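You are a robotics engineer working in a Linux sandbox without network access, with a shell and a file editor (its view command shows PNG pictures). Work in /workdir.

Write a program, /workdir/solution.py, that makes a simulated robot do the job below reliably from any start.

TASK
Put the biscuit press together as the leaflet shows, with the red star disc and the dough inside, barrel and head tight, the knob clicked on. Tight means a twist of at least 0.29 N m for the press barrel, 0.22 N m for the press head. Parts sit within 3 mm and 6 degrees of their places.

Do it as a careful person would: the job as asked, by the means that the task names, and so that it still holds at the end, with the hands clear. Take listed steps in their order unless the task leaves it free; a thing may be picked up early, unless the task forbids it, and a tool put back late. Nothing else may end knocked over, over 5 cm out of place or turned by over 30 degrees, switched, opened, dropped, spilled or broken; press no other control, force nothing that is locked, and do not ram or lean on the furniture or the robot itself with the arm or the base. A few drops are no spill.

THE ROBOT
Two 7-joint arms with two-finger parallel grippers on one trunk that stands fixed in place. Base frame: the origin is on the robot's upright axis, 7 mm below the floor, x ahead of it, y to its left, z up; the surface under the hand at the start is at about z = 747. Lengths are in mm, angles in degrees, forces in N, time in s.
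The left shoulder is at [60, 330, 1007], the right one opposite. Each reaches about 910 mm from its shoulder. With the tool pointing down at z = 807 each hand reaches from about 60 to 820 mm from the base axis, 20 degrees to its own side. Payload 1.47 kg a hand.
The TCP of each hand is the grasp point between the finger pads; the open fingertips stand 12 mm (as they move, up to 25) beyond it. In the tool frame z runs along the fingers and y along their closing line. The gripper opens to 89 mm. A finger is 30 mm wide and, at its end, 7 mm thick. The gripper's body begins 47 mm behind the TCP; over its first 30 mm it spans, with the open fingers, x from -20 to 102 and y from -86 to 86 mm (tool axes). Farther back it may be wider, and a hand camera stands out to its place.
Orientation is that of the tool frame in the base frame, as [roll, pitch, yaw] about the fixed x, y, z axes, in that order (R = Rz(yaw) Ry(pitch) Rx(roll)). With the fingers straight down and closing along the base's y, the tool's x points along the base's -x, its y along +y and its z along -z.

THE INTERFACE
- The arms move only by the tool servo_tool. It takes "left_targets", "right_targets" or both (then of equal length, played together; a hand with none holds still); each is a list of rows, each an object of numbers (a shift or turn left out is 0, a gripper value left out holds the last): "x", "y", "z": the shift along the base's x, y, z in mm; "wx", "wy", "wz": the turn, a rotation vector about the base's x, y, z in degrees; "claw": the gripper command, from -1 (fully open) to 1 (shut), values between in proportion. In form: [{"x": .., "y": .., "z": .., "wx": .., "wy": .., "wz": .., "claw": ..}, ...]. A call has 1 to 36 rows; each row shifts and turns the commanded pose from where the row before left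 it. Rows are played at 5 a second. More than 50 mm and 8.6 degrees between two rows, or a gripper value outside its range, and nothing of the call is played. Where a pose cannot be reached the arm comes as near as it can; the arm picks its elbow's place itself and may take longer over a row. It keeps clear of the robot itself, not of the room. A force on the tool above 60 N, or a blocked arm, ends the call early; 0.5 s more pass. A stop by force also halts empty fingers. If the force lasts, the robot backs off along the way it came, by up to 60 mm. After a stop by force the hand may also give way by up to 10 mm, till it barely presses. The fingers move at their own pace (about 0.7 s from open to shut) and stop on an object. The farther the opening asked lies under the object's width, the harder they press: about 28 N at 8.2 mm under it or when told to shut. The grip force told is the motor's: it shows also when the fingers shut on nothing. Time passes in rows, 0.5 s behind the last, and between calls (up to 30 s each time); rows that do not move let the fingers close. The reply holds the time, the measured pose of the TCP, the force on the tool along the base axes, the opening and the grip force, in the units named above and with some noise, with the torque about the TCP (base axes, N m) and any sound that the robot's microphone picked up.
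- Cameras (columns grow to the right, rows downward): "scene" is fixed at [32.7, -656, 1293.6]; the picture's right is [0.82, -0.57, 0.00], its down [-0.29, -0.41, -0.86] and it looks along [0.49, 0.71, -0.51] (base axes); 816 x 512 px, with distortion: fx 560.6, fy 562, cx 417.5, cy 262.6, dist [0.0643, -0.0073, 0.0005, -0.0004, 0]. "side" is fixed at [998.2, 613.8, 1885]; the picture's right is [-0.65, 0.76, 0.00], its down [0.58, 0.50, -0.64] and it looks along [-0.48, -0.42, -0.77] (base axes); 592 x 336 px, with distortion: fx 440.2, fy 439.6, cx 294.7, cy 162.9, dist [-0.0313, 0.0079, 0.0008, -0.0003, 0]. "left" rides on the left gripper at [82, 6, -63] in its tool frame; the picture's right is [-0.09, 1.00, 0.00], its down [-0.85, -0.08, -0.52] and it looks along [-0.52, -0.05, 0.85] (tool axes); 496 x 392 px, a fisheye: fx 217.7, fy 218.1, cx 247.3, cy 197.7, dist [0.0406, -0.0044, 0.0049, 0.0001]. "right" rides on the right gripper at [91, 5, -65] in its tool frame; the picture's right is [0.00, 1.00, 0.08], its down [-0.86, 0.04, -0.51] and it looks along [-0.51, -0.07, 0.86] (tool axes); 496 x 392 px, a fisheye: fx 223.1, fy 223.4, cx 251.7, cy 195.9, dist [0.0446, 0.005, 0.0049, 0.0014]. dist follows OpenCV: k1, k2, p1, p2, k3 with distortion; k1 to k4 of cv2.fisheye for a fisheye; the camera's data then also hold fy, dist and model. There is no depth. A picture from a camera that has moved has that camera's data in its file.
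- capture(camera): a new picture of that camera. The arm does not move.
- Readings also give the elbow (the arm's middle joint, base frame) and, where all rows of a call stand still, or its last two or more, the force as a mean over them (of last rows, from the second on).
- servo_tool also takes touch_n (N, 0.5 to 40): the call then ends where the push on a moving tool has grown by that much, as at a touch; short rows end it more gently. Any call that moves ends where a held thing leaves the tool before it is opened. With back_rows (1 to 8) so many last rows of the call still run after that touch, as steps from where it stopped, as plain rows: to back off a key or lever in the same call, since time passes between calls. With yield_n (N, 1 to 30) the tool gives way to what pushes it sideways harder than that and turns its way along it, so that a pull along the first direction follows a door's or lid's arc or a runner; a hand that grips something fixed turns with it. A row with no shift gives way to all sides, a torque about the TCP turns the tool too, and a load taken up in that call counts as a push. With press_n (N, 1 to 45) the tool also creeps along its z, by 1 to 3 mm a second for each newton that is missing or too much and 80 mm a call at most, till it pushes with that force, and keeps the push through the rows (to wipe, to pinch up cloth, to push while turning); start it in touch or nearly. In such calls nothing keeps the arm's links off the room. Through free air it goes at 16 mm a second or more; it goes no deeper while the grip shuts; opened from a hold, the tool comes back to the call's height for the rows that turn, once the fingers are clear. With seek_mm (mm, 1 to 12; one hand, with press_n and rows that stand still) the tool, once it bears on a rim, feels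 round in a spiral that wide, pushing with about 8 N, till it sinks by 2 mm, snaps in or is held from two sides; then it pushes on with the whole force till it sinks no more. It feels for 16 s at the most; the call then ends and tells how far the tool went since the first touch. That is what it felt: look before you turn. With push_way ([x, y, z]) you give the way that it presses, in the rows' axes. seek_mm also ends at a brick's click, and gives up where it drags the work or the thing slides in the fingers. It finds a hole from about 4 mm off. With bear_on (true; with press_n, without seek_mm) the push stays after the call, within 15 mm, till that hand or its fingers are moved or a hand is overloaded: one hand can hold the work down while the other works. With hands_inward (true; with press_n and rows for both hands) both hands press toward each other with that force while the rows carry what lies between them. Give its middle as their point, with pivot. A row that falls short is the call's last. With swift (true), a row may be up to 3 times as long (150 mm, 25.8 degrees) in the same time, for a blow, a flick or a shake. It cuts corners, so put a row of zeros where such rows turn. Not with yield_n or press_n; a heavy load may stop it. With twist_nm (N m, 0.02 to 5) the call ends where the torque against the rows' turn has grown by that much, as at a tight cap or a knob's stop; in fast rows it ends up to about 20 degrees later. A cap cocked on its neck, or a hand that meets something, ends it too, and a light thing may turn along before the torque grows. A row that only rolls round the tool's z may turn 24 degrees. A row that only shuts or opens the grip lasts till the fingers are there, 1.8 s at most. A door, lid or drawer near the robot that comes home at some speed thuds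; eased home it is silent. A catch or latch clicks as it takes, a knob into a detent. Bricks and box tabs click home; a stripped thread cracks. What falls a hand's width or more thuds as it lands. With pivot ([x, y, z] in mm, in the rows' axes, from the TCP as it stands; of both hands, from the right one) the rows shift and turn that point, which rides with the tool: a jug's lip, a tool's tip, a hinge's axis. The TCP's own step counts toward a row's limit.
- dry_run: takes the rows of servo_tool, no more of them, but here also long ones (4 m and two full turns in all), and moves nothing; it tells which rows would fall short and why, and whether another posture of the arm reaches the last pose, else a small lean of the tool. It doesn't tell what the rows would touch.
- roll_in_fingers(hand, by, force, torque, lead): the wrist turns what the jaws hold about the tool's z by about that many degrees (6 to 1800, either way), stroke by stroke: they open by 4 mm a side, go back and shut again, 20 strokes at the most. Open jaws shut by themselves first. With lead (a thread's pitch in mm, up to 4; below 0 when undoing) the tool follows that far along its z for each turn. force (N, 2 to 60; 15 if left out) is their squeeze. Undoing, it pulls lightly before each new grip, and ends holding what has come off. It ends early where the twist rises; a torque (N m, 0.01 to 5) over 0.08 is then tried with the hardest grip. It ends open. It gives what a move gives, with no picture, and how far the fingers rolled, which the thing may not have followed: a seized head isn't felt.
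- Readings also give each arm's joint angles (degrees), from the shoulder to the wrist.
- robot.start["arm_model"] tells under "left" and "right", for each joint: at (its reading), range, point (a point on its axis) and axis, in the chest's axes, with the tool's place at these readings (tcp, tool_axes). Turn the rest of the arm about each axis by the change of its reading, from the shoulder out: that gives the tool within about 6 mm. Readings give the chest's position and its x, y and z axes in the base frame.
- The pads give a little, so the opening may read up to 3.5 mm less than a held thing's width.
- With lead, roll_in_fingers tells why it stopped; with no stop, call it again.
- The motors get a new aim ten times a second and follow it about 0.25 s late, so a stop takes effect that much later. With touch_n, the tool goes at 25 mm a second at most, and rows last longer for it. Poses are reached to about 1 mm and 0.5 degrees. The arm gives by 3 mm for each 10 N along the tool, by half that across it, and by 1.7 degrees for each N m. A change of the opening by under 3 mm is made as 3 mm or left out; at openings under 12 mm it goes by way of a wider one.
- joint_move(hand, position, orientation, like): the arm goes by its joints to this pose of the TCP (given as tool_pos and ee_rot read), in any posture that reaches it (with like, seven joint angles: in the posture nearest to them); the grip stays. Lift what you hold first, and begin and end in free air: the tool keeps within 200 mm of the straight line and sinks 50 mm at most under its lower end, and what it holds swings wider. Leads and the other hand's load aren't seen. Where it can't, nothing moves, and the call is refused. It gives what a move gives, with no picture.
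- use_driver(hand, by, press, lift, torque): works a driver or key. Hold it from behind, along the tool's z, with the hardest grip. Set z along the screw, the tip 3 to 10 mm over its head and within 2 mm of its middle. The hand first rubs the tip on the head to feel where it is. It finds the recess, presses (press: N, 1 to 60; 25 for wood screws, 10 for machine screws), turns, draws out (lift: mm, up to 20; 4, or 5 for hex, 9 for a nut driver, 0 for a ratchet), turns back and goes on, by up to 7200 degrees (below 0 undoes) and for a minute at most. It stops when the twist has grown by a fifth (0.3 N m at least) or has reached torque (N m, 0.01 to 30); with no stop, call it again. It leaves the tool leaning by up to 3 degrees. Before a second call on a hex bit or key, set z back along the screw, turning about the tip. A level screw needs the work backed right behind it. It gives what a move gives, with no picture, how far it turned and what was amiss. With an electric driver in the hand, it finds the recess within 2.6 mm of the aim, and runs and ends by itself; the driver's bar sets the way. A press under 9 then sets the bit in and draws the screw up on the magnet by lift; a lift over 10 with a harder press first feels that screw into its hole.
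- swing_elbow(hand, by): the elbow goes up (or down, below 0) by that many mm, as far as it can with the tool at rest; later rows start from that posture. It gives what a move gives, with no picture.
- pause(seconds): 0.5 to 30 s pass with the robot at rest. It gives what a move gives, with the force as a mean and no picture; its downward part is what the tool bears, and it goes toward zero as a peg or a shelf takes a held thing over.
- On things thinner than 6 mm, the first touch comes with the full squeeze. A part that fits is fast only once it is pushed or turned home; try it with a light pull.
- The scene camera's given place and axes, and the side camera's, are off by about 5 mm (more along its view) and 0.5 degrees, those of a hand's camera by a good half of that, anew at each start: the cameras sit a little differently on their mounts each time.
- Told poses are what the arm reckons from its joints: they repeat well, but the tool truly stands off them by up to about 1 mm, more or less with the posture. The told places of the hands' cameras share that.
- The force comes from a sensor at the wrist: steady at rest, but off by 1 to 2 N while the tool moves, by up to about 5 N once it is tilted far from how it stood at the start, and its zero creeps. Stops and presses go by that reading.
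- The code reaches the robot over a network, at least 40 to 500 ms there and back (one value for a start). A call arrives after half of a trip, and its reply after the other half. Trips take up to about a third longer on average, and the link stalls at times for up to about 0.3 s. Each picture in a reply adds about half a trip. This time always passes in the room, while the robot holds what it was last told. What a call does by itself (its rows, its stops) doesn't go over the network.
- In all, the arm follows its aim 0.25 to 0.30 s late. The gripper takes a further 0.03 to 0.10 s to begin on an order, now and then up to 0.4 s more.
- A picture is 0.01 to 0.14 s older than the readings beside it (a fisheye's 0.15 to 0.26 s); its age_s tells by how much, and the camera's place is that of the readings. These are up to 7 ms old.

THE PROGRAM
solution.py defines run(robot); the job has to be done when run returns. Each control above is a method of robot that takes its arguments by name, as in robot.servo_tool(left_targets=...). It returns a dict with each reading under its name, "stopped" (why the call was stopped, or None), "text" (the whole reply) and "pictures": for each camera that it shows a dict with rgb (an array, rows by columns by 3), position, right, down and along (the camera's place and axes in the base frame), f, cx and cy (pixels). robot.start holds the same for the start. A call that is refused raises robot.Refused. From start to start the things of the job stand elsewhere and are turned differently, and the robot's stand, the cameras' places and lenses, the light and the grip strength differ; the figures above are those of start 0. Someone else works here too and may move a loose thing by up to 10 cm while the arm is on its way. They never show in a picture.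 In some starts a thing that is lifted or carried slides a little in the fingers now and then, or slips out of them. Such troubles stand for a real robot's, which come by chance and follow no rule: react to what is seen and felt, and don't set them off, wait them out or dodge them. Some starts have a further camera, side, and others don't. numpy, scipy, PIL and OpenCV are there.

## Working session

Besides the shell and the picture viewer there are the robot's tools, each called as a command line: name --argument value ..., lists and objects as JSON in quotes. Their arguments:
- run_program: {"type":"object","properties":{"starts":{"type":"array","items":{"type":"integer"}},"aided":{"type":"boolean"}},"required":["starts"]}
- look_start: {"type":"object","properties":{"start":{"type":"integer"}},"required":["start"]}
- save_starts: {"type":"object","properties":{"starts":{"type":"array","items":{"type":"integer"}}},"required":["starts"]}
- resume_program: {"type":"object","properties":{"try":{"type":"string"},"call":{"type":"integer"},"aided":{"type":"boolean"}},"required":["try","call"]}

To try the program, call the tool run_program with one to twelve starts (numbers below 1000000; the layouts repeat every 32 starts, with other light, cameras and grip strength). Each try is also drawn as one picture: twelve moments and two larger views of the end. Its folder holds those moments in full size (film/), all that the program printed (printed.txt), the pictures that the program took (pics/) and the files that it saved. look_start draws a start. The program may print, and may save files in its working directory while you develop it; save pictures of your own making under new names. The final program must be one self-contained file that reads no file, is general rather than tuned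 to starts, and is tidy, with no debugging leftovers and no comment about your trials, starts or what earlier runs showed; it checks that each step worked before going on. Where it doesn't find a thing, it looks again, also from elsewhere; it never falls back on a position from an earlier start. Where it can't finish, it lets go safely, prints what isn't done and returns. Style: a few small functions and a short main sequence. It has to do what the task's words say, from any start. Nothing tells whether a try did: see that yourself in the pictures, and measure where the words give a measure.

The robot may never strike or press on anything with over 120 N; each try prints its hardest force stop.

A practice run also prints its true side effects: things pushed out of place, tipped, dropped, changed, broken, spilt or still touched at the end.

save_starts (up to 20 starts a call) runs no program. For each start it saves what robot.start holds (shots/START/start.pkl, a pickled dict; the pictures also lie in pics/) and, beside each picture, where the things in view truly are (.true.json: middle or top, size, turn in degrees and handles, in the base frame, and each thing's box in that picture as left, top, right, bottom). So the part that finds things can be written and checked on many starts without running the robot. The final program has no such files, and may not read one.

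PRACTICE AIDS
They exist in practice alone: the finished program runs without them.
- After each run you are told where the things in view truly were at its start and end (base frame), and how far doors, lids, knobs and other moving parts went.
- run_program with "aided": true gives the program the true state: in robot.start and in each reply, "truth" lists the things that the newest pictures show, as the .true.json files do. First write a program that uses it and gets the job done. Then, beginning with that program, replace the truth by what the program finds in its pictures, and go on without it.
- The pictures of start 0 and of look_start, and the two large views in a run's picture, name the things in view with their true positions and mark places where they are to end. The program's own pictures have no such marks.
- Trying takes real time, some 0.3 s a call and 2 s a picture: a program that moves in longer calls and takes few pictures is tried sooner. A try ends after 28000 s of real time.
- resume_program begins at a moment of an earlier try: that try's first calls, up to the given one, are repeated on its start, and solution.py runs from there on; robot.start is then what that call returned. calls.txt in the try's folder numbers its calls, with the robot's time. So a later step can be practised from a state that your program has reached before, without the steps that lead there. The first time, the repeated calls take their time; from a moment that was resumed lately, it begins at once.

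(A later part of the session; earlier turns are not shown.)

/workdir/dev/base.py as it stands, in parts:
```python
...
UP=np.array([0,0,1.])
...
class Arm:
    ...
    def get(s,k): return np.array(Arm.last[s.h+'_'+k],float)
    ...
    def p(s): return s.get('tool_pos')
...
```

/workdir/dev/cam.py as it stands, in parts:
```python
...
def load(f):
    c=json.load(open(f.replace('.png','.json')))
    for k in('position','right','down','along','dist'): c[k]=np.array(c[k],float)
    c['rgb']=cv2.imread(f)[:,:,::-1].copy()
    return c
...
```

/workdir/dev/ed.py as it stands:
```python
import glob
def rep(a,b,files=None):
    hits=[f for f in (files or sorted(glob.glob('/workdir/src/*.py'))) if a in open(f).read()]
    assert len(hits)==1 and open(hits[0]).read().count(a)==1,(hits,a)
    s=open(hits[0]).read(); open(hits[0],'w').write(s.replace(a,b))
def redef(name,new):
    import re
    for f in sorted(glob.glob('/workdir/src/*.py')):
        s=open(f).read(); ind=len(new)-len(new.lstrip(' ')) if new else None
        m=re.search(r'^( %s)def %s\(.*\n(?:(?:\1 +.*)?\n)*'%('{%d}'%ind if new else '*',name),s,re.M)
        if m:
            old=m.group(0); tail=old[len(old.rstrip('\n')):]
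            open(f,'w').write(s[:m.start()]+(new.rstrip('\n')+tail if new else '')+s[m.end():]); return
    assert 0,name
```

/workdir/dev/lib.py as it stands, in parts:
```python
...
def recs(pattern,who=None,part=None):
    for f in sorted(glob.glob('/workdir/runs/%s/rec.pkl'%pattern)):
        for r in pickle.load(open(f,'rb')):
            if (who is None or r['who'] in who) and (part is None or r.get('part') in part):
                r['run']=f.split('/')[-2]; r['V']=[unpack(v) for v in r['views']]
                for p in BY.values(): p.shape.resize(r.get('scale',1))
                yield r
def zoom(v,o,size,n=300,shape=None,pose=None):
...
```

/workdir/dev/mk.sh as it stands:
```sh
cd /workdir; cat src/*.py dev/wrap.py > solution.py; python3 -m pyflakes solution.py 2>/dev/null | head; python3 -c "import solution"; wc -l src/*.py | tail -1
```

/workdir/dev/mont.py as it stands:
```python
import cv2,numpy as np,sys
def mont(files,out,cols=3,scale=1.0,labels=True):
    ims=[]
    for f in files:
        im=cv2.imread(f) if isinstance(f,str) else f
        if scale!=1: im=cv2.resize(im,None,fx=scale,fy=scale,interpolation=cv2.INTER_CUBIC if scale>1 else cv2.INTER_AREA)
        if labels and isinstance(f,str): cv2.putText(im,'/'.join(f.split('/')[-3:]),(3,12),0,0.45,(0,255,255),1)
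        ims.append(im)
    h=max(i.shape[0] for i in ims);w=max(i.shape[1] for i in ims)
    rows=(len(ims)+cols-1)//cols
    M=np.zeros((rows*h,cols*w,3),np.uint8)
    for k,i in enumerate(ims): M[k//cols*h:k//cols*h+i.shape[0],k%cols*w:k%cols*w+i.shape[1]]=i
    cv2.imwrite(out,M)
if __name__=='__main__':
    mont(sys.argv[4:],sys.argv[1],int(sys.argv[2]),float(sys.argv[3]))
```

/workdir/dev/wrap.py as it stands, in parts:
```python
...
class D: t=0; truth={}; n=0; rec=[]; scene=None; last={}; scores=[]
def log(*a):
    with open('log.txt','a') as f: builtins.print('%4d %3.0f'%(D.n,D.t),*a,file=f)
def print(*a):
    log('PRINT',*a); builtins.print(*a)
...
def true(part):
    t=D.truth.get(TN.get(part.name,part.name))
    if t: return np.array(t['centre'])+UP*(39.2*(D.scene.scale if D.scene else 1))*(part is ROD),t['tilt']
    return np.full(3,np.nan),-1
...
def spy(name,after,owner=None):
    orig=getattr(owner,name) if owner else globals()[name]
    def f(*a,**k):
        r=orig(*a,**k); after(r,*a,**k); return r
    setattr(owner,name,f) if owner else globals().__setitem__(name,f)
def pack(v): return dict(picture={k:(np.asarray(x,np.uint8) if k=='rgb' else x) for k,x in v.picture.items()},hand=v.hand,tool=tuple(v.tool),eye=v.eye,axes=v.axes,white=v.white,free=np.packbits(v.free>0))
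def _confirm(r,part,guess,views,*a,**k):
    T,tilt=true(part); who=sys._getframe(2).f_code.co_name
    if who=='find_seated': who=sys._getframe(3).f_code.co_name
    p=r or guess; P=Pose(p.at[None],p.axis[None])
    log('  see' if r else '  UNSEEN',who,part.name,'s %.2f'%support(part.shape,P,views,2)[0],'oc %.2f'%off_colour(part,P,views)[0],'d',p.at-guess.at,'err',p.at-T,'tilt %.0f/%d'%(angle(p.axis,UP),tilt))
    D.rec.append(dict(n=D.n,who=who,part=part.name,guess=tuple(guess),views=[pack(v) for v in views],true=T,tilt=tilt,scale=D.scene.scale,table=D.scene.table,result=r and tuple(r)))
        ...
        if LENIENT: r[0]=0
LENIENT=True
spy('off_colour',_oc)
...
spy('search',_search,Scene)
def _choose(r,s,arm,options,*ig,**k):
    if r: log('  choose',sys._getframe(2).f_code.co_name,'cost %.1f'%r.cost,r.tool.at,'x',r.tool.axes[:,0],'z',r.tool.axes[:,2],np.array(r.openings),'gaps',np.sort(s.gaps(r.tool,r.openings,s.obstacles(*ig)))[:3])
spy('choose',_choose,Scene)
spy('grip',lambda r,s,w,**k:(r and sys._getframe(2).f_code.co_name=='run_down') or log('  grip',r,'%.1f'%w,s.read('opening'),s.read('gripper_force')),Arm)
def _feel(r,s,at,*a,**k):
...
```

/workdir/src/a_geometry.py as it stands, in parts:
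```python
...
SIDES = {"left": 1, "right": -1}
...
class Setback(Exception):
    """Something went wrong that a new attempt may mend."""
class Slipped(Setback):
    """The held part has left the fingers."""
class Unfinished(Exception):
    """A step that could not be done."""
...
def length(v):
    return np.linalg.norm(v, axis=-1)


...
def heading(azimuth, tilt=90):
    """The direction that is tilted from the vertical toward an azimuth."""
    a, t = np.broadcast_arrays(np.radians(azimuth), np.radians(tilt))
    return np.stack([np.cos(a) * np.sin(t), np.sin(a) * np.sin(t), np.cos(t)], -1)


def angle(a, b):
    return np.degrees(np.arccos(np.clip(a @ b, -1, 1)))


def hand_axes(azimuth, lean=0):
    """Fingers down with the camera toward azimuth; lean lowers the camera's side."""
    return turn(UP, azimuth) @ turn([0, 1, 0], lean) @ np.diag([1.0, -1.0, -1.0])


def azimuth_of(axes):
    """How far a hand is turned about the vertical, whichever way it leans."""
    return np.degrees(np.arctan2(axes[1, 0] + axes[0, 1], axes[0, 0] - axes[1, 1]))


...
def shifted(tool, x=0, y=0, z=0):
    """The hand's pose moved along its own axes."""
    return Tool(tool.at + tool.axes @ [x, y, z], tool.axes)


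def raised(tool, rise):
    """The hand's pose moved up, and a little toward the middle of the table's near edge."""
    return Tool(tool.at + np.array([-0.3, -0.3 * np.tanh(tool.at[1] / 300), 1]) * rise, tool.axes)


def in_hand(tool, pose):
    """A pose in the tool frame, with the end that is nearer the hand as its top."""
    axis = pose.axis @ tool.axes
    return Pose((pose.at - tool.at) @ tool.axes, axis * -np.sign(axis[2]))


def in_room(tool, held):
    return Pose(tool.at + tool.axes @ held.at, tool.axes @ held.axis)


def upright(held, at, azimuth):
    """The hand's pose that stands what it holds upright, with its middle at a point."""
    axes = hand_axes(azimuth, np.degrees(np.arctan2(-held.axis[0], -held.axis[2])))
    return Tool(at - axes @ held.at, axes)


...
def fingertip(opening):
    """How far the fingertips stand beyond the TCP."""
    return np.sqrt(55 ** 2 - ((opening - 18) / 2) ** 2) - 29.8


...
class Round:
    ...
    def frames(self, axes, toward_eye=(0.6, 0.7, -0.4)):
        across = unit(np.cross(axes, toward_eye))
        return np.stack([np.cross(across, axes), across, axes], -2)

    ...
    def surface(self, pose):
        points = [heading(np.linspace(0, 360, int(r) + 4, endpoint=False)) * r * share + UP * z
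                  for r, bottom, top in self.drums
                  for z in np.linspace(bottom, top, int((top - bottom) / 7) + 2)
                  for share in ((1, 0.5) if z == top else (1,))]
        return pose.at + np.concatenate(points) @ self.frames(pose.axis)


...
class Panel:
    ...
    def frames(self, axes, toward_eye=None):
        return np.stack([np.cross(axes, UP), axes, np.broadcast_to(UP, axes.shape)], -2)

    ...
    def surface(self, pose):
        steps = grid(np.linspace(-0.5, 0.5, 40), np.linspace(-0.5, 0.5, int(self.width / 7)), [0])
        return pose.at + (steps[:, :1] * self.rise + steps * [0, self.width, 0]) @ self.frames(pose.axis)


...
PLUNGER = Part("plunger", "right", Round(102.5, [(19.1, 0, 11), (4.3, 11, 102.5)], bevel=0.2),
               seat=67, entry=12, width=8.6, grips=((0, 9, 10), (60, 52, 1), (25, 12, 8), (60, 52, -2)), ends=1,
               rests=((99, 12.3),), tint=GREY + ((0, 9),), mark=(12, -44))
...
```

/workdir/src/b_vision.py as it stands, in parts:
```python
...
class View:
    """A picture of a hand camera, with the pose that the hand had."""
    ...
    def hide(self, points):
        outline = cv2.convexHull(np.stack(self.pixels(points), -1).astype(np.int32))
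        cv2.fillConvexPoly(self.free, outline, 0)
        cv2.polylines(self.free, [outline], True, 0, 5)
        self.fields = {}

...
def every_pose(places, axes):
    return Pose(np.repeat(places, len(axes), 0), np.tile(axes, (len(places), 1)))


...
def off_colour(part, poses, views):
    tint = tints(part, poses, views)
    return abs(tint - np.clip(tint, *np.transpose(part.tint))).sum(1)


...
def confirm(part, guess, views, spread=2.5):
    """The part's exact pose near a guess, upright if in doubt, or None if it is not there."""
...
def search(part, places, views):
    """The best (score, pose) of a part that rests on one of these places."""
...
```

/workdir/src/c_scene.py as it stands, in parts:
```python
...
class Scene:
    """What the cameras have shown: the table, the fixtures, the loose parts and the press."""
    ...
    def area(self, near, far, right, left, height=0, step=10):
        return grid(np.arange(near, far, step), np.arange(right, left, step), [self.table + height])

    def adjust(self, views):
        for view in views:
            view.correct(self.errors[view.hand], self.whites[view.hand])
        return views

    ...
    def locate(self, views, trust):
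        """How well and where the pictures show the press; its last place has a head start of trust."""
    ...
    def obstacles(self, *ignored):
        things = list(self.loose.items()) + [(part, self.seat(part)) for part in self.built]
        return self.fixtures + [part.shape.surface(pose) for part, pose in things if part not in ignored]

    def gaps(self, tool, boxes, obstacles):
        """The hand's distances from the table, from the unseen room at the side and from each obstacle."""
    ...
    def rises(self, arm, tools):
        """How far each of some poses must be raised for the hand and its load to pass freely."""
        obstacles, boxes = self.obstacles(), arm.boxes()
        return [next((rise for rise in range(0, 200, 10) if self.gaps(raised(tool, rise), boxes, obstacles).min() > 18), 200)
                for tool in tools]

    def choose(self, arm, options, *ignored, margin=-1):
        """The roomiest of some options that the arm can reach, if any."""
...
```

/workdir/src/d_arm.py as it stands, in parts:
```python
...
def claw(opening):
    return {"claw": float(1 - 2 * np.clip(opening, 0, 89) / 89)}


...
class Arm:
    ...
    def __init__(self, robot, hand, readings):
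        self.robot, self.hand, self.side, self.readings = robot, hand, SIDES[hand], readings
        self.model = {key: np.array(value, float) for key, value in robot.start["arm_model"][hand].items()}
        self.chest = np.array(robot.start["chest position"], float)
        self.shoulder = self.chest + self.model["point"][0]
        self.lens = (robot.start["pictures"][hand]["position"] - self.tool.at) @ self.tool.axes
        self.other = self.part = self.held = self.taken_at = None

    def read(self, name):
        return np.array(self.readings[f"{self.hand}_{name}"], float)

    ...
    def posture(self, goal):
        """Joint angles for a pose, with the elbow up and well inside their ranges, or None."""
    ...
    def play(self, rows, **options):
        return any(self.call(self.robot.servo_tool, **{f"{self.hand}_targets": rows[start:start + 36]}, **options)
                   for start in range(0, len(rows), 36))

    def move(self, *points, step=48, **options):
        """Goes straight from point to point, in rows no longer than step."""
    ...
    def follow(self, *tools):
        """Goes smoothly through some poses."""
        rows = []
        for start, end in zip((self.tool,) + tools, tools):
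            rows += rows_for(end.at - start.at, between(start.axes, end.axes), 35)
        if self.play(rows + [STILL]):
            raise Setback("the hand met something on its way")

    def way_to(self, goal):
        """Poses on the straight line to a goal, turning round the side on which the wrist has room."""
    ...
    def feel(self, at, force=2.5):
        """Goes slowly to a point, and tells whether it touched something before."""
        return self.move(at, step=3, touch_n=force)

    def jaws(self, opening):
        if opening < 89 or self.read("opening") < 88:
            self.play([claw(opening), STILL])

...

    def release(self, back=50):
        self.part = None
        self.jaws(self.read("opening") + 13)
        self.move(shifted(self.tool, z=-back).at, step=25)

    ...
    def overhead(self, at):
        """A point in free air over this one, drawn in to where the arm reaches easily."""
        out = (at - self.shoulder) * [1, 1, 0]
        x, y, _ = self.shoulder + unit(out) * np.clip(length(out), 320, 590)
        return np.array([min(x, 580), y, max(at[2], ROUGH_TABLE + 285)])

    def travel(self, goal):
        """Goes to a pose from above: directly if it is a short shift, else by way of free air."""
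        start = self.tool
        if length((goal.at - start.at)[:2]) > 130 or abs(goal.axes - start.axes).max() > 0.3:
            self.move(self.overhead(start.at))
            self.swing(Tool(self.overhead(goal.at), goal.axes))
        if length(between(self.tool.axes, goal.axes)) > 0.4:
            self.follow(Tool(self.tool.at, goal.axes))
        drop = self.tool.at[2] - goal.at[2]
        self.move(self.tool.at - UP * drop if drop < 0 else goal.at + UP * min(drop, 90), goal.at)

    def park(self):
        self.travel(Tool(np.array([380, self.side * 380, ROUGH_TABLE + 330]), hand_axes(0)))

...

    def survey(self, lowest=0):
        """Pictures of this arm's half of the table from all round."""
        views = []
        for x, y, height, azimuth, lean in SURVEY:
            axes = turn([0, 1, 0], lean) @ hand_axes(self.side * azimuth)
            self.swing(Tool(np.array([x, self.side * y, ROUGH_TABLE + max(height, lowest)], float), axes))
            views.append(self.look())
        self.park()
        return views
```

```bash
cd /workdir && cat > src/e_steps.py <<'E'
# ----------------------------------------------------------------- looking

def go(scene, arm, goal):
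    """Takes a hand to a pose; a load is carried no higher over things than it must be."""
    if arm.part:
        way = arm.way_to(goal)
        arm.follow(*map(raised, way, maximum_filter1d(scene.rises(arm, way), 3)), goal)
    arm.travel(goal)


def look(scene, arm):
    return scene.adjust([arm.look()])[0]


def look_around(scene, arm, tool):
    """Two pictures from either side of a pose, each from as low as the room allows."""
    goals, views = sorted((shifted(tool, y=y) for y in (-55, 55)), key=lambda goal: length(goal.at - arm.tool.at)), []
    for goal, rise in zip(goals, scene.rises(arm, goals)):
        go(scene, arm, raised(goal, rise))
        views.append(look(scene, arm))
        arm.hide_load(views[-1])
    return views


def look_down(scene, arm, point, azimuth, height=110, back=30):
    """Two pictures of a point from above; back draws the camera over it."""
    arm.jaws(89)
    return look_around(scene, arm, shifted(Tool(point + UP * height, hand_axes(azimuth)), x=-back))


def find_again(scene, arm, part, place):
    """Searches for a part round the place where it was last, then all over the table."""
    near = np.r_[arm.overhead(place)[:2], scene.table]
    views = [view for azimuth in (75, -15) for view in look_down(scene, arm, near, arm.side * azimuth, 170)]
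    if scene.search(part, views) < SEEN + 0.15 or length(scene.loose[part].at - place) > 250:
        arm.park()
        for each in (arm,) if arm.other.busy else (arm, arm.other):
            views += scene.adjust(each.survey(lowest=320 * (BARREL in scene.built)))
        scene.search(part, views)


def find_press(scene, arm, views):
    """Notes where the press stands; if it has been moved, it is looked at once more."""
    score, place = scene.locate(views, 0.05)
    moved = length(place - scene.press) > 15
    if score < 0.1 or moved:
        score, place = scene.locate(views + look_around(scene, arm, raised(arm.tool, 70)), 0.05)
    if score < 0.1:
        raise Setback("the press was not to be seen")
    scene.press = place


def check_press(scene, view):
    if length(scene.locate([view], 0.2)[1] - scene.press) > 6:
        raise Setback("the press was not where it had been")


def lies_flat(scene, arm):
    """Presses lightly in the foot ring, and tells whether the fingertips got down to the disc's place."""
    level = scene.top(DISC) + UP * fingertip(0)
    arm.travel(Tool(level + UP * 40, hand_axes(azimuth_of(arm.tool.axes))))
    arm.jaws(0)
    arm.feel(level - UP * 4, 4)
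    reached = arm.tool.at[2] - level[2]
    arm.move(level + UP * 70)
    return reached < 4


def is_seated(scene, arm, part):
    """Checks that a part sits in its place: by its outline or, if it lies inside, by its colour."""
    top = max(map(scene.top, scene.built), key=lambda point: point[2])
    views = look_down(scene, arm, top, arm.side * 75, *((110, 90) if part in INNER else (70, 0)))
    find_press(scene, arm, views)
    shown = ROD if part is PLUNGER else part
    seat = scene.seat(shown)
    if part in INNER:
        return off_colour(part, every_pose([seat.at], [UP]), views)[0] < 0.1 and (part is DOUGH or lies_flat(scene, arm))
    pose = confirm(shown, seat, views, 1.5)
    return bool(pose) and length(pose.at - seat.at) < 6 and angle(pose.axis, UP) < 15


# ------------------------------------------------------------ moving parts

def grasps(scene, arm, part):
    pose, width = scene.loose[part], part.width * scene.scale
    for axis, (rank, (lean, under, beyond)), roll, room in product(
            (pose.axis, -pose.axis)[:part.ends], enumerate(part.grips), range(0, 360, 15), (16, 7)):
        axes = part.shape.frames(axis, UP + [1e-3, 0, 0]).T @ hand_axes(roll, lean)
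        tool = shifted(Tool(pose.at + axis * (part.shape.height / 2 - under), axes), z=beyond - fingertip(width))
        cost = 2 * rank + (room < 10) + 20 * abs(axes[2, 1]) - 0.5 * axes[:, 0] @ heading(arm.side * 75)
        if axes[2, 2] < -0.55:
            yield Option(cost, tool, (width + room, width))


def plan_grasp(scene, arm, part):
    grasp = scene.choose(arm, grasps(scene, arm, part), part, margin=-2)
    if grasp is None:
        find_again(scene, arm, part, scene.loose[part].at)
        raise Setback("there was no room to take it")
    return grasp


def pick(scene, arm, part):
    """Finds a part's exact pose, makes sure from close by that it is still there, and lifts it."""
    arm.jaws(89)
    views = look_around(scene, arm, shifted(plan_grasp(scene, arm, part).tool, x=-30, z=-100))
    pose = confirm(part, scene.loose[part], views)
    if pose:
        scene.loose[part] = pose
        _, tool, (opening, width) = plan_grasp(scene, arm, part)
        arm.travel(shifted(tool, z=-100))
        arm.jaws(opening)
        arm.move(shifted(tool, z=-45).at)
        pose = confirm(part, pose, [look(scene, arm)], 1)
    if pose is None or length(pose.at - scene.loose[part].at) > 5:
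        arm.move(arm.tool.at + UP * 60)
        find_again(scene, arm, part, scene.loose[part].at)
        raise Setback("it was not where it had been")
    blocked = arm.feel(tool.at, 4) and length(arm.tool.at - tool.at) > 4
    arm.held, arm.taken_at = in_hand(arm.tool, scene.loose[part]), arm.tool
    if blocked or not arm.grip(width, soft=part in (DOUGH, SEAL)):
        arm.jaws(opening)
        arm.move(shifted(tool, z=-60).at)
        scene.fixtures.append(np.array([shifted(tool, 0, y * opening, fingertip(width) - 1).at for y in (-0.5, 0.5)]))
        raise Setback("the fingers did not get round it")
    arm.part = part
    del scene.loose[part]
    arm.move(shifted(tool, z=-10).at + UP * 35, step=15)


def put_down(scene, arm, tool):
    go(scene, arm, Tool(tool.at + UP * 25, tool.axes))
    arm.feel(tool.at - UP * 8)
    scene.loose[arm.part] = in_room(arm.tool, arm.held)
    arm.release()


def check_hold(arm, view):
    """Notes if the held part has slid in the fingers."""
    expected = in_room(arm.tool, arm.held)
    pose = confirm(arm.part, expected, [view])
    if pose is None and (arm.read("opening") < arm.part.width - 8 or arm.read("gripper_force") < 0.7):
        arm.part = None
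        raise Slipped("it was no longer in the fingers")
    if pose and (length(pose.at - expected.at) > 4 or angle(pose.axis, expected.axis) > 4):
        arm.held = in_hand(arm.tool, pose)
    arm.held.at[1] = 0
    arm.hide_load(view)


def hover(scene, arm, target):
    """Brings the held part upright over a part of the press, and tells the hand's azimuth."""
    def over(height, azimuth):
        return upright(arm.held, scene.top(target) + UP * (arm.part.shape.height / 2 + height), azimuth)

    options = (Option(abs(azimuth - 75) / 90, over(0, arm.side * azimuth), [arm.read("opening") + 13])
               for azimuth in range(-105, 255, 15))
    option = scene.choose(arm, options, *scene.built)
    if option is None:
        raise Unfinished("there is no room for the hand over the press")
    azimuth = azimuth_of(option.tool.axes)
    find_press(scene, arm, look_around(scene, arm, over(30, azimuth)))
    go(scene, arm, over(25, azimuth))
    view = look(scene, arm)
    check_hold(arm, view)
    check_press(scene, view)
    return azimuth


def insert(scene, arm, target):
    """Lowers the held part into or over a part of the press, feeling round where it catches."""
    part, azimuth = arm.part, hover(scene, arm, target)
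    meeting = scene.top(target) + UP * part.shape.height / 2

    def sinks(offset):
        over = upright(arm.held, meeting + offset, azimuth)
        arm.travel(Tool(over.at + UP * 7, over.axes))
        arm.feel(over.at + UP * (scene.seat(part).at - meeting - 5))
        return over.at[2] - arm.tool.at[2]

    rim = sinks(heading(azimuth + 90) * 6) if part in (BARREL, KNOB) else 0
    if not any(sinks(offset) - rim > part.entry for offset in PROBES):
        arm.move(arm.tool.at + UP * 30)
        raise Setback("it did not go in")
    arm.release()


def fetcher(scene, arms, part):
    """The arm that is to bring a part; the other one makes room."""
    arm = next((arm for arm in arms.values() if arm.part), None)
    if arm is None:
        leaning = scene.loose[part].at[1] + 170 * SIDES.get(part.hand, 0)
        arm = arms["left" if leaning > 0 and not arms["left"].busy else "right"]
    if not arm.other.busy:
        arm.other.park()
    return arm


def fit(scene, arms, part, target):
    """Fetches a part and puts it in its place."""
    arm = fetcher(scene, arms, part)
    try:
        if not arm.part:
            pick(scene, arm, part)
        insert(scene, arm, target)
    except Slipped as slip:
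        print(f"the {part.name}: {slip}")
    place = arm.tool.at
    scene.built.append(part)
    if persist(f"look at the {part.name}", lambda: [is_seated(scene, arm, part)])[0]:
        return True
    scene.built.remove(part)
    scene.loose[part] = Pose(place, UP)
    find_again(scene, arm, part, place)
    raise Setback("it was not in its place")


def persist(name, attempt, tries=6):
    """Repeats an attempt till it succeeds."""
    for _ in range(tries):
        try:
            return attempt()
        except Setback as setback:
            print(f"{name}: {setback}")
    raise Unfinished(f"{tries} attempts failed")


# ---------------------------------------------------------------- screwing

def holds(arm, site):
    """Ways for the left hand to steady the foot ring, with its camera just over the table."""
    for rank, azimuth in enumerate((110, 120, 100, 170, 185)):
        axes = hand_axes(azimuth, 45)
        height = max(35.5, 17 - axes[2] @ arm.lens)
        yield Option(rank / 2, Tool(site + heading(azimuth) * (50 - height) + UP * height, axes), [72])


def choose_site(scene, arms):
    """Where both hands can work on the press: under the foot ring if that will do."""
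    foot, middle = scene.loose[FOOT], (scene.boards[0].at + scene.boards[1].at) / 2

    def stretch(site):
        return max(length((site - arm.shoulder)[:2]) for arm in arms.values())

    def is_workable(site):
        room = min(length((points - site)[:, :2]).min() for points in scene.obstacles(FOOT))
        return room > 62 and scene.choose(arms["left"], holds(arms["left"], site), FOOT, BARREL, margin=5)

    here = np.r_[foot.at[:2], scene.table]
    sites = scene.area(middle[0] - 60, middle[0] + 120, middle[1] - 160, middle[1] + 160, step=20)
    sites = [here] * bool(stretch(here) < 590) + sorted(sites[sites[:, 0] > 420], key=stretch)
    site = next(filter(is_workable, sites), None)
    if site is None:
        raise Unfinished("there is no free place to build the press")
    return site


def stand_foot(scene, arms):
    arm = fetcher(scene, arms, FOOT)
    try:
        if not arm.part:
            scene.press = choose_site(scene, arms)
            if length(scene.loose[FOOT].at - scene.seat(FOOT).at) > 6:
                pick(scene, arm, FOOT)
        if arm.part:
            put_down(scene, arm, upright(arm.held, scene.seat(FOOT).at, arm.side * 75))
    except Slipped:
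        scene.loose[FOOT] = Pose(arm.tool.at, UP)
    pose = confirm(FOOT, scene.seat(FOOT), look_down(scene, arm, scene.top(FOOT), arm.side * 75))
    if pose is None or length(pose.at - scene.seat(FOOT).at) > 8 or angle(pose.axis, UP) > 8:
        find_again(scene, arm, FOOT, scene.loose[FOOT].at)
        raise Setback("it was not in its place")
    del scene.loose[FOOT]
    scene.press[:2], scene.built = pose.at[:2], [FOOT]


def steady(scene, arm):
    """Takes hold of the foot ring from the side."""
    hold = scene.choose(arm, holds(arm, scene.press), *scene.built)
    if hold is None:
        raise Unfinished("there is no room to steady the foot ring")
    arm.jaws(72)
    offset = hold.tool.at - scene.press
    find_press(scene, arm, look_around(scene, arm, shifted(hold.tool, x=-30, z=-130)))
    tool = Tool(scene.press + offset, hold.tool.axes)
    if length(tool.at - hold.tool.at) > 15:
        raise Setback("the press was not where it had been")
    arm.move(shifted(tool, z=-130).at, shifted(tool, z=-50).at)
    check_press(scene, look(scene, arm))
    arm.take(tool, FOOT.width * scene.scale)


def take_top(scene, arm, part, azimuth):
    """Grips the top of a part of the press from above."""
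    find_press(scene, arm, look_down(scene, arm, scene.top(part), azimuth, 70, 0))
    width = part.width * scene.scale
    grip = Tool(scene.top(part) + UP * (fingertip(width) - 12), hand_axes(azimuth))
    arm.travel(shifted(grip, z=-25))
    check_press(scene, look(scene, arm))
    arm.jaws(width + 12)
    arm.take(grip, width)


def run_down(arm, width):
    """Turns a part till the twist rises, in strokes short enough to miss the other hand."""
    for _ in range(32):
        snug = arm.play([{"wz": -9, "z": -0.075}] * 6, twist_nm=0.14)
        arm.play([claw(width + 11)] + [{"wz": 18}] * 3 * (not snug))
        if snug:
            return
        if not arm.grip(width):
            break
    raise Setback("the thread did not take")


def tighten(arm, width, torque):
    """Turns a snug part on in small steps, and tells the twist that it took."""
    arm.play([STILL] * 3)
    zero, twist = arm.read("moment")[2], 0
    arm.grip(width)
    for _ in range(27):
        arm.play([{"wz": -2}, STILL, STILL])
        twist = arm.read("moment")[2] - zero
        if twist > torque:
            break
    return twist


def screw(scene, arms, part, torque):
    """Screws a part tight with the right hand while the left one steadies the press."""
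    left, right, width = arms["left"], arms["right"], part.width * scene.scale
    right.park()
    try:
        steady(scene, left)
        azimuth = azimuth_of(left.tool.axes) % 360 - 180 + 27
        take_top(scene, right, part, azimuth)
        run_down(right, width)
        scene.lift[part] = 0
        right.follow(Tool(right.tool.at, hand_axes(azimuth)))
        twist = tighten(right, width, 1.5 * torque)
    finally:
        right.release()
        right.park()
        left.release(130)
        left.park()
    if twist < 1.15 * torque or not is_seated(scene, right, part):
        raise Setback(f"it was not home and tight at a twist of {twist:.2f} N m")
    print(f"The {part.name} took a twist of {twist:.2f} N m.")


# ---------------------------------------------------------------- the knob

def hold_rod(scene, arms):
    """Lifts the plunger off the dough and hands its rod to the left hand, which will back it."""
    left, right = arms["left"], arms["right"]
    take_top(scene, right, ROD, 0)
    options = (Option(rank, Tool(scene.seat(ROD).at + UP * 4 + heading(azimuth) * 10, hand_axes(azimuth, 80)), [30])
               for rank, azimuth in enumerate((100, 115, 85, 170)))
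    hold = scene.choose(left, options, *scene.built)
    if hold is None:
        raise Unfinished("there is no room to hold the rod")
    left.travel(shifted(hold.tool, z=-110))
    left.jaws(30)
    right.move(right.tool.at + UP * 38, step=10)
    try:
        left.move(shifted(hold.tool, z=-35).at)
        left.take(hold.tool, ROD.width * scene.scale)
    except Setback:
        left.release(110)
        right.feel(right.tool.at - UP * 38)
        raise
    finally:
        right.release()
    scene.lift.update({PLUNGER: 38, ROD: 38, KNOB: 38})


def click(scene, arm):
    """Pushes on the knob in short, ever firmer strokes till it is heard to snap on."""
    top = scene.top(KNOB) + UP * fingertip(0)
    arm.travel(Tool(top + UP * 10, arm.tool.axes))
    arm.jaws(0)
    for run_up, depth in ((50, 12), (50, 18), (50, 24), (50, 30), (150, 10), (150, 15), (150, 20), (150, 25)):
        arm.feel(top - UP * 30)
        arm.play([{"z": (run_up - depth) / 4}] * 4 + [STILL, {"z": -run_up}, STILL], swift=run_up > 50)
        snapped = "snap" in str(arm.readings.get("heard"))
        arm.move(top + UP * 40)
        arm.move(top + UP * 10)
        if snapped:
            return


def fasten_knob(scene, arms):
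    """Clicks the knob on, tries it with a light pull, and lets the plunger down on the dough by it."""
    left, right = arms["left"], arms["right"]
    click(scene, right)
    take_top(scene, right, KNOB, 0)
    start = right.tool.at
    if not right.feel(start + UP * 8, 3):
        right.feel(start)
        right.release()
        raise Setback("it came off at a light pull")
    left.release(110)
    right.feel(start - UP * (scene.lift[KNOB] + 10), 2)
    right.release()
    left.park()
    scene.lift.clear()


def inspect(scene, arms):
    if not is_seated(scene, arms["right"], KNOB):
        raise Setback("the knob was not seen in its place")


# ----------------------------------------------------------------- the job

STEPS = (("stand the foot ring up", stand_foot),
         ("put the star disc in", fit, DISC, FOOT),
         ("put the sealing ring in", fit, SEAL, FOOT),
         ("set the barrel on", fit, BARREL, FOOT),
         ("screw the barrel tight", screw, BARREL, 0.29),
         ("put the dough in", fit, DOUGH, BARREL),
         ("put the plunger in", fit, PLUNGER, BARREL),
         ("set the head on", fit, HEAD, ROD),
         ("screw the head tight", screw, HEAD, 0.22),
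         ("put the collar on", fit, COLLAR, ROD),
         ("hold the rod", hold_rod),
         ("set the knob on", fit, KNOB, ROD),
         ("click the knob on", fasten_knob),
         ("check the press", inspect))


def withdraw(scene, arm):
    """Puts back what the hand carries, lets go and gets clear."""
    try:
        if arm.part:
            put_down(scene, arm, arm.taken_at)
        elif arm.busy:
            arm.release(100)
        arm.park()
    except Setback as setback:
        print(f"The {arm.hand} hand did not get clear: {setback}.")


def run(robot):
    readings = dict(robot.start)
    arms = {hand: Arm(robot, hand, readings) for hand in SIDES}
    left, right = arms.values()
    left.other, right.other = right, left
    scene, to_do = None, list(STEPS)
    try:
        right.park()
        scene = Scene(left.survey() + right.survey())
        while to_do:
            name, step, *arguments = to_do[0]
            persist(name, lambda: step(scene, arms, *arguments))
            del to_do[0]
        print("The press is put together.")
    except (Setback, Unfinished) as failure:
        print(f"Stopped, as {failure}. Not done: {', '.join(name for name, *_ in to_do)}.")
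    withdraw(scene, right)
    withdraw(scene, left)
E
cd dev && cat > p2.py <<'E'
from ed import *
rep('''        self.other = self.part = self.held = self.taken_at = None
''','''        self.other = self.part = self.held = self.taken_at = None
        self.busy = False  # whether it grips the press
''')
rep('''    def release(self, back=50):
        self.part = None
''','''    def take(self, tool, width):
        """Goes gently to a pose at the press and grips there."""
        self.busy = True
        if self.feel(tool.at, 5) or not self.grip(width):
            self.release()
            raise Setback("the fingers did not get round it")

    def release(self, back=50):
        self.part, self.busy = None, False
''')
rep('''    def survey(self''','''    def hide_load(self, view):
        if self.part:
            view.hide(self.part.shape.surface(in_room(self.tool, self.held)))

    def survey(self''')
rep('''        self.move(self.tool.at - UP * drop if drop < 0 else goal.at + UP * min(drop, 90), goal.at)
''','''        if length(goal.at - self.tool.at) > 1:
            self.move(self.tool.at - UP * drop if drop < 0 else goal.at + UP * min(drop, 90), goal.at)
''')
W=['/workdir/dev/wrap.py']
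rep("s.gaps(r.tool,r.openings,","s.gaps(r.tool,np.concatenate(list(map(hand_boxes,r.openings))),",W)
rep("    if who=='find_seated': who=sys._getframe(3).f_code.co_name\n","",W)
rep("LENIENT=True","LENIENT=False",W)
rep("def _choose(",'''def _locate(r,s,views,trust):
    who=sys._getframe(3).f_code.co_name; T=true(FOOT)[0]
    log('  press',who,len(views),'%.2f'%r[0],'d',(r[1]-s.press)[:2],'err',(r[1]-T)[:2],*(('rod',(true(ROD)[0]-T)[:2],true(ROD)[1]) if PLUNGER in s.built else ()))
    D.rec.append(dict(n=D.n,who='press',by=who,built=[p.name for p in s.built],lift={p.name:x for p,x in s.lift.items()},press=s.press.copy(),views=[pack(v) for v in views],true=T,scale=s.scale,table=s.table,found=r[1]))
spy('locate',_locate,Scene)
def _choose(''',W)
E
python3 p2.py; cd ..; sh dev/mk.sh; cat dev/t5.py
```

```text
 1278 total
from lib import *
exec(open('/workdir/src/c_scene.py').read())
for f in sorted(glob.glob('data/*.pkl'))[int(sys.argv[1])::2]:
    d=pickle.load(open(f,'rb')); tr=d['truth']; t=time.time()
    for p in PARTS: p.shape.resize(1)
    V=[View(c,c['hand'],Tool(c['p'],c['R']),c['o']) for c in d['views']]
    S=Scene(V); line='%-4s sc %.2f %.3f'%(f[5:-4],S.scale,(tr['press barrel']['size'][2]+tr['plunger']['size'][2]+tr['press foot ring']['size'][0]+tr['press head']['size'][0])/(101.5+102.5+56+55.2))
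    for b,n in zip(S.boards,('disc stand','plunger stand')): line+=' b%.0f/%.0f'%(length((b.at-tr[n]['centre'])[:2]),min(angle(b.axis,heading(tr[n]['yaw'])),angle(-b.axis,heading(tr[n]['yaw']))))
    for part in PARTS:
        T=tr[TN.get(part.name,part.name)]; p=S.loose[part]; e=p.at-T['centre']; dt=abs(angle(p.axis,UP)-T['tilt'])
        if part.ends==2: dt=min(dt,abs(180-angle(p.axis,UP)-T['tilt']))
        line+='|%s %3.0f %.1f %+.1f %2.0f'%(part.name[:2],100*support(part.shape,Pose(p.at[None],p.axis[None]),V,2)[0],length(e[:2]),e[2],dt)
    print(line,round(time.time()-t),flush=True)
    pickle.dump(dict(table=S.table,scale=S.scale,boards=[tuple(b) for b in S.boards],leaflet=tuple(S.leaflet),loose={k.name:tuple(v) for k,v in S.loose.items()}),open(f.replace('data/','v/scene'),'wb'))
```

```bash
cd /workdir/dev && cat >> lib.py <<'E'
def offline(run,start=None):
    """Scene + fake arms from a run's survey"""
    g=globals(); exec(''.join(open('/workdir/src/%s.py'%n).read() for n in('c_scene','d_arm','e_steps')),g)
    r=next(recs(run,['survey']))
    V=[View(v.picture,v.hand,v.tool,89) for v in r['V']]
    S=Scene(V)
    class R: start=pickle.load(open('/workdir/shots/%d/start.pkl'%(start or 0),'rb'))
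    rd=dict(R.start); A={h:Arm(R,h,rd) for h in SIDES}
    return S,A,r['truth'],V
E
cat > t10.py <<'E'
from lib import *
import lib
S,A,T,V=offline('029_start35',35)
from lib import *
print(S.loose[PLUNGER],T['plunger'],S.leaflet)
a=A['right']; ob=S.obstacles(PLUNGER)
for o in grasps(S,a,PLUNGER):
    if o.openings[0]<20: print('%.1f'%o.cost,o.tool.at,o.tool.axes[:,0],o.tool.axes[:,2],np.sort(S.gaps(o.tool,np.concatenate(list(map(hand_boxes,o.openings))),ob))[:2],a.posture(o.tool))
mont([zoom(v,S.loose[PLUNGER].at,300,500) for v in V if v.hand=='right'][-3:],'/workdir/v/s.png',3)
E
OMP_NUM_THREADS=1 python3 t10.py
```

```text
Traceback (most recent call last):
  File "/workdir/dev/t10.py", line 3, in <module>
    S,A,T,V=offline('029_start35',35)
            ~~~~~~~^^^^^^^^^^^^^^^^^^
  File "/workdir/dev/lib.py", line 45, in offline
    class R: start=pickle.load(open('/workdir/shots/%d/start.pkl'%(start or 0),'rb'))
  File "/workdir/dev/lib.py", line 45, in R
    class R: start=pickle.load(open('/workdir/shots/%d/start.pkl'%(start or 0),'rb'))
                                                                   ^^^^^
NameError: name 'start' is not defined. Did you mean: 'Part'?
```

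View /workdir/v/s.png

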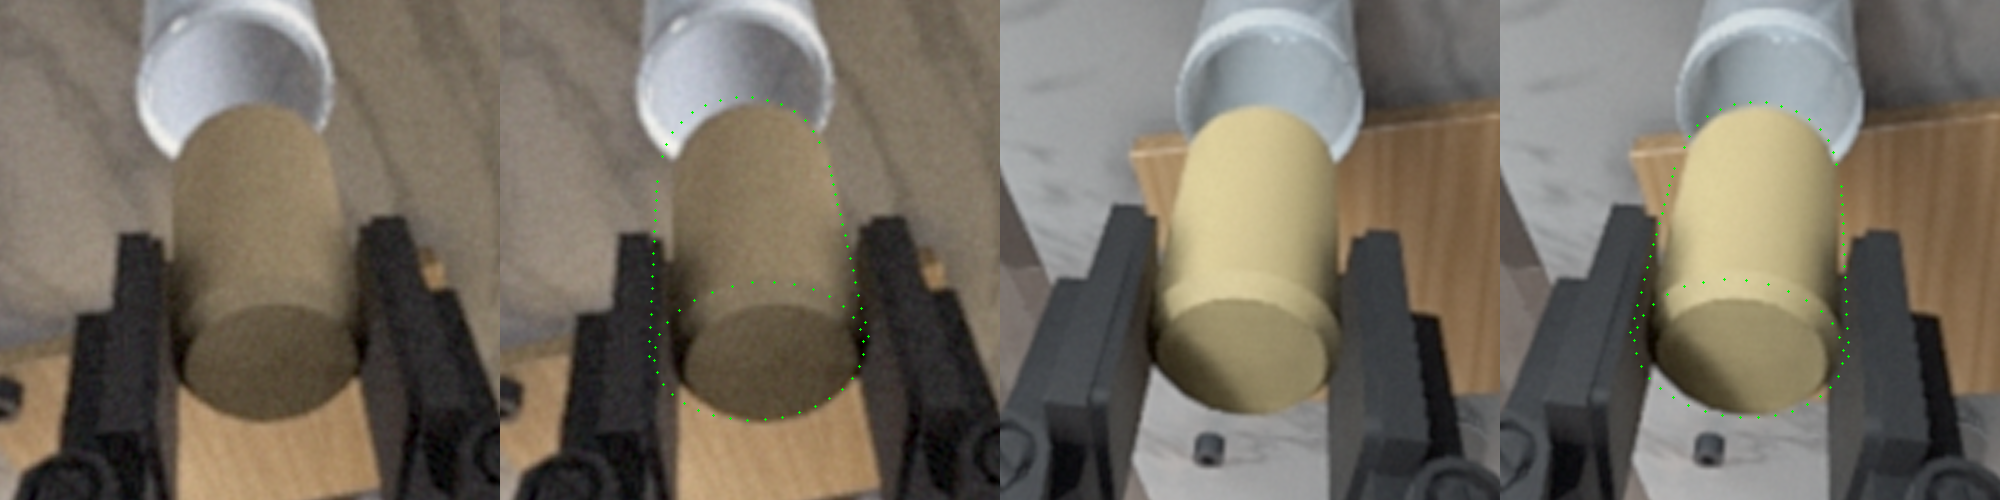

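```bash
cd /workdir/dev && sed -i 's/def offline(run,start=None)/def offline(run,k=None)/; s/%(start or 0)/%(k or 0)/' lib.py && OMP_NUM_THREADS=1 python3 t10.py
```

```text
Pose(at=array([ 795.3, -179.1,  747.4]), axis=array([ 1. , -0.1, -0.1])) {'name': 'plunger', 'centre': [792.0, -180.0, 746.0], 'size': [36.0, 36.0, 98.0], 'yaw': 73.0, 'tilt': 99, 'foot_top_z': [713.0, 778.0]} Pose(at=array([861. ,  32.8, 871.3]), axis=array([0.1, 1. , 0. ]))
3.1 [ 806.2 -179.8  767.1] [-0.8  0.1  0.6] [-0.6  0.  -0.8] [-10.3   3.1] None
8.2 [ 805.8 -185.1  766.4] [-0.8 -0.1  0.6] [-0.6  0.3 -0.8] [-9.4 -0.3] None
12.9 [ 805.2 -190.1  764.3] [-0.8 -0.2  0.5] [-0.6  0.5 -0.7] [-3.3 -3. ] None
17.0 [ 804.6 -194.4  761. ] [-0.8 -0.3  0.4] [-0.5  0.6 -0.6] [-10.2   0.6] None
17.4 [ 806.5 -165.1  761. ] [-0.8  0.4  0.4] [-0.6 -0.6 -0.6] [-12.3 -10.2] None
13.2 [ 806.6 -169.4  764.3] [-0.8  0.3  0.5] [-0.6 -0.4 -0.7] [-9.7 -3. ] None
8.3 [ 806.5 -174.4  766.4] [-0.8  0.2  0.6] [-0.6 -0.2 -0.8] [-10.8  -0.3] None
7.1 [ 808.  -179.9  769.5] [-0.8  0.1  0.6] [-0.6  0.  -0.8] [-10.2   5.5] None
12.2 [ 807.5 -185.9  768.7] [-0.8 -0.1  0.6] [-0.6  0.3 -0.8] [-8.6  2. ] None
16.9 [ 806.9 -191.5  766.4] [-0.8 -0.2  0.5] [-0.6  0.5 -0.7] [-1.8 -0.9] None
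21.0 [ 806.2 -196.3  762.7] [-0.8 -0.3  0.4] [-0.5  0.6 -0.6] [-8.6  0.6] None
21.4 [ 808.3 -163.4  762.7] [-0.8  0.4  0.4] [-0.6 -0.6 -0.6] [-12.3  -8.6] None
17.2 [ 808.4 -168.2  766.4] [-0.8  0.3  0.5] [-0.6 -0.4 -0.7] [-8.  -0.9] None
12.3 [ 808.3 -173.9  768.7] [-0.8  0.2  0.6] [-0.6 -0.2 -0.8] [-10.8   2. ] None
```

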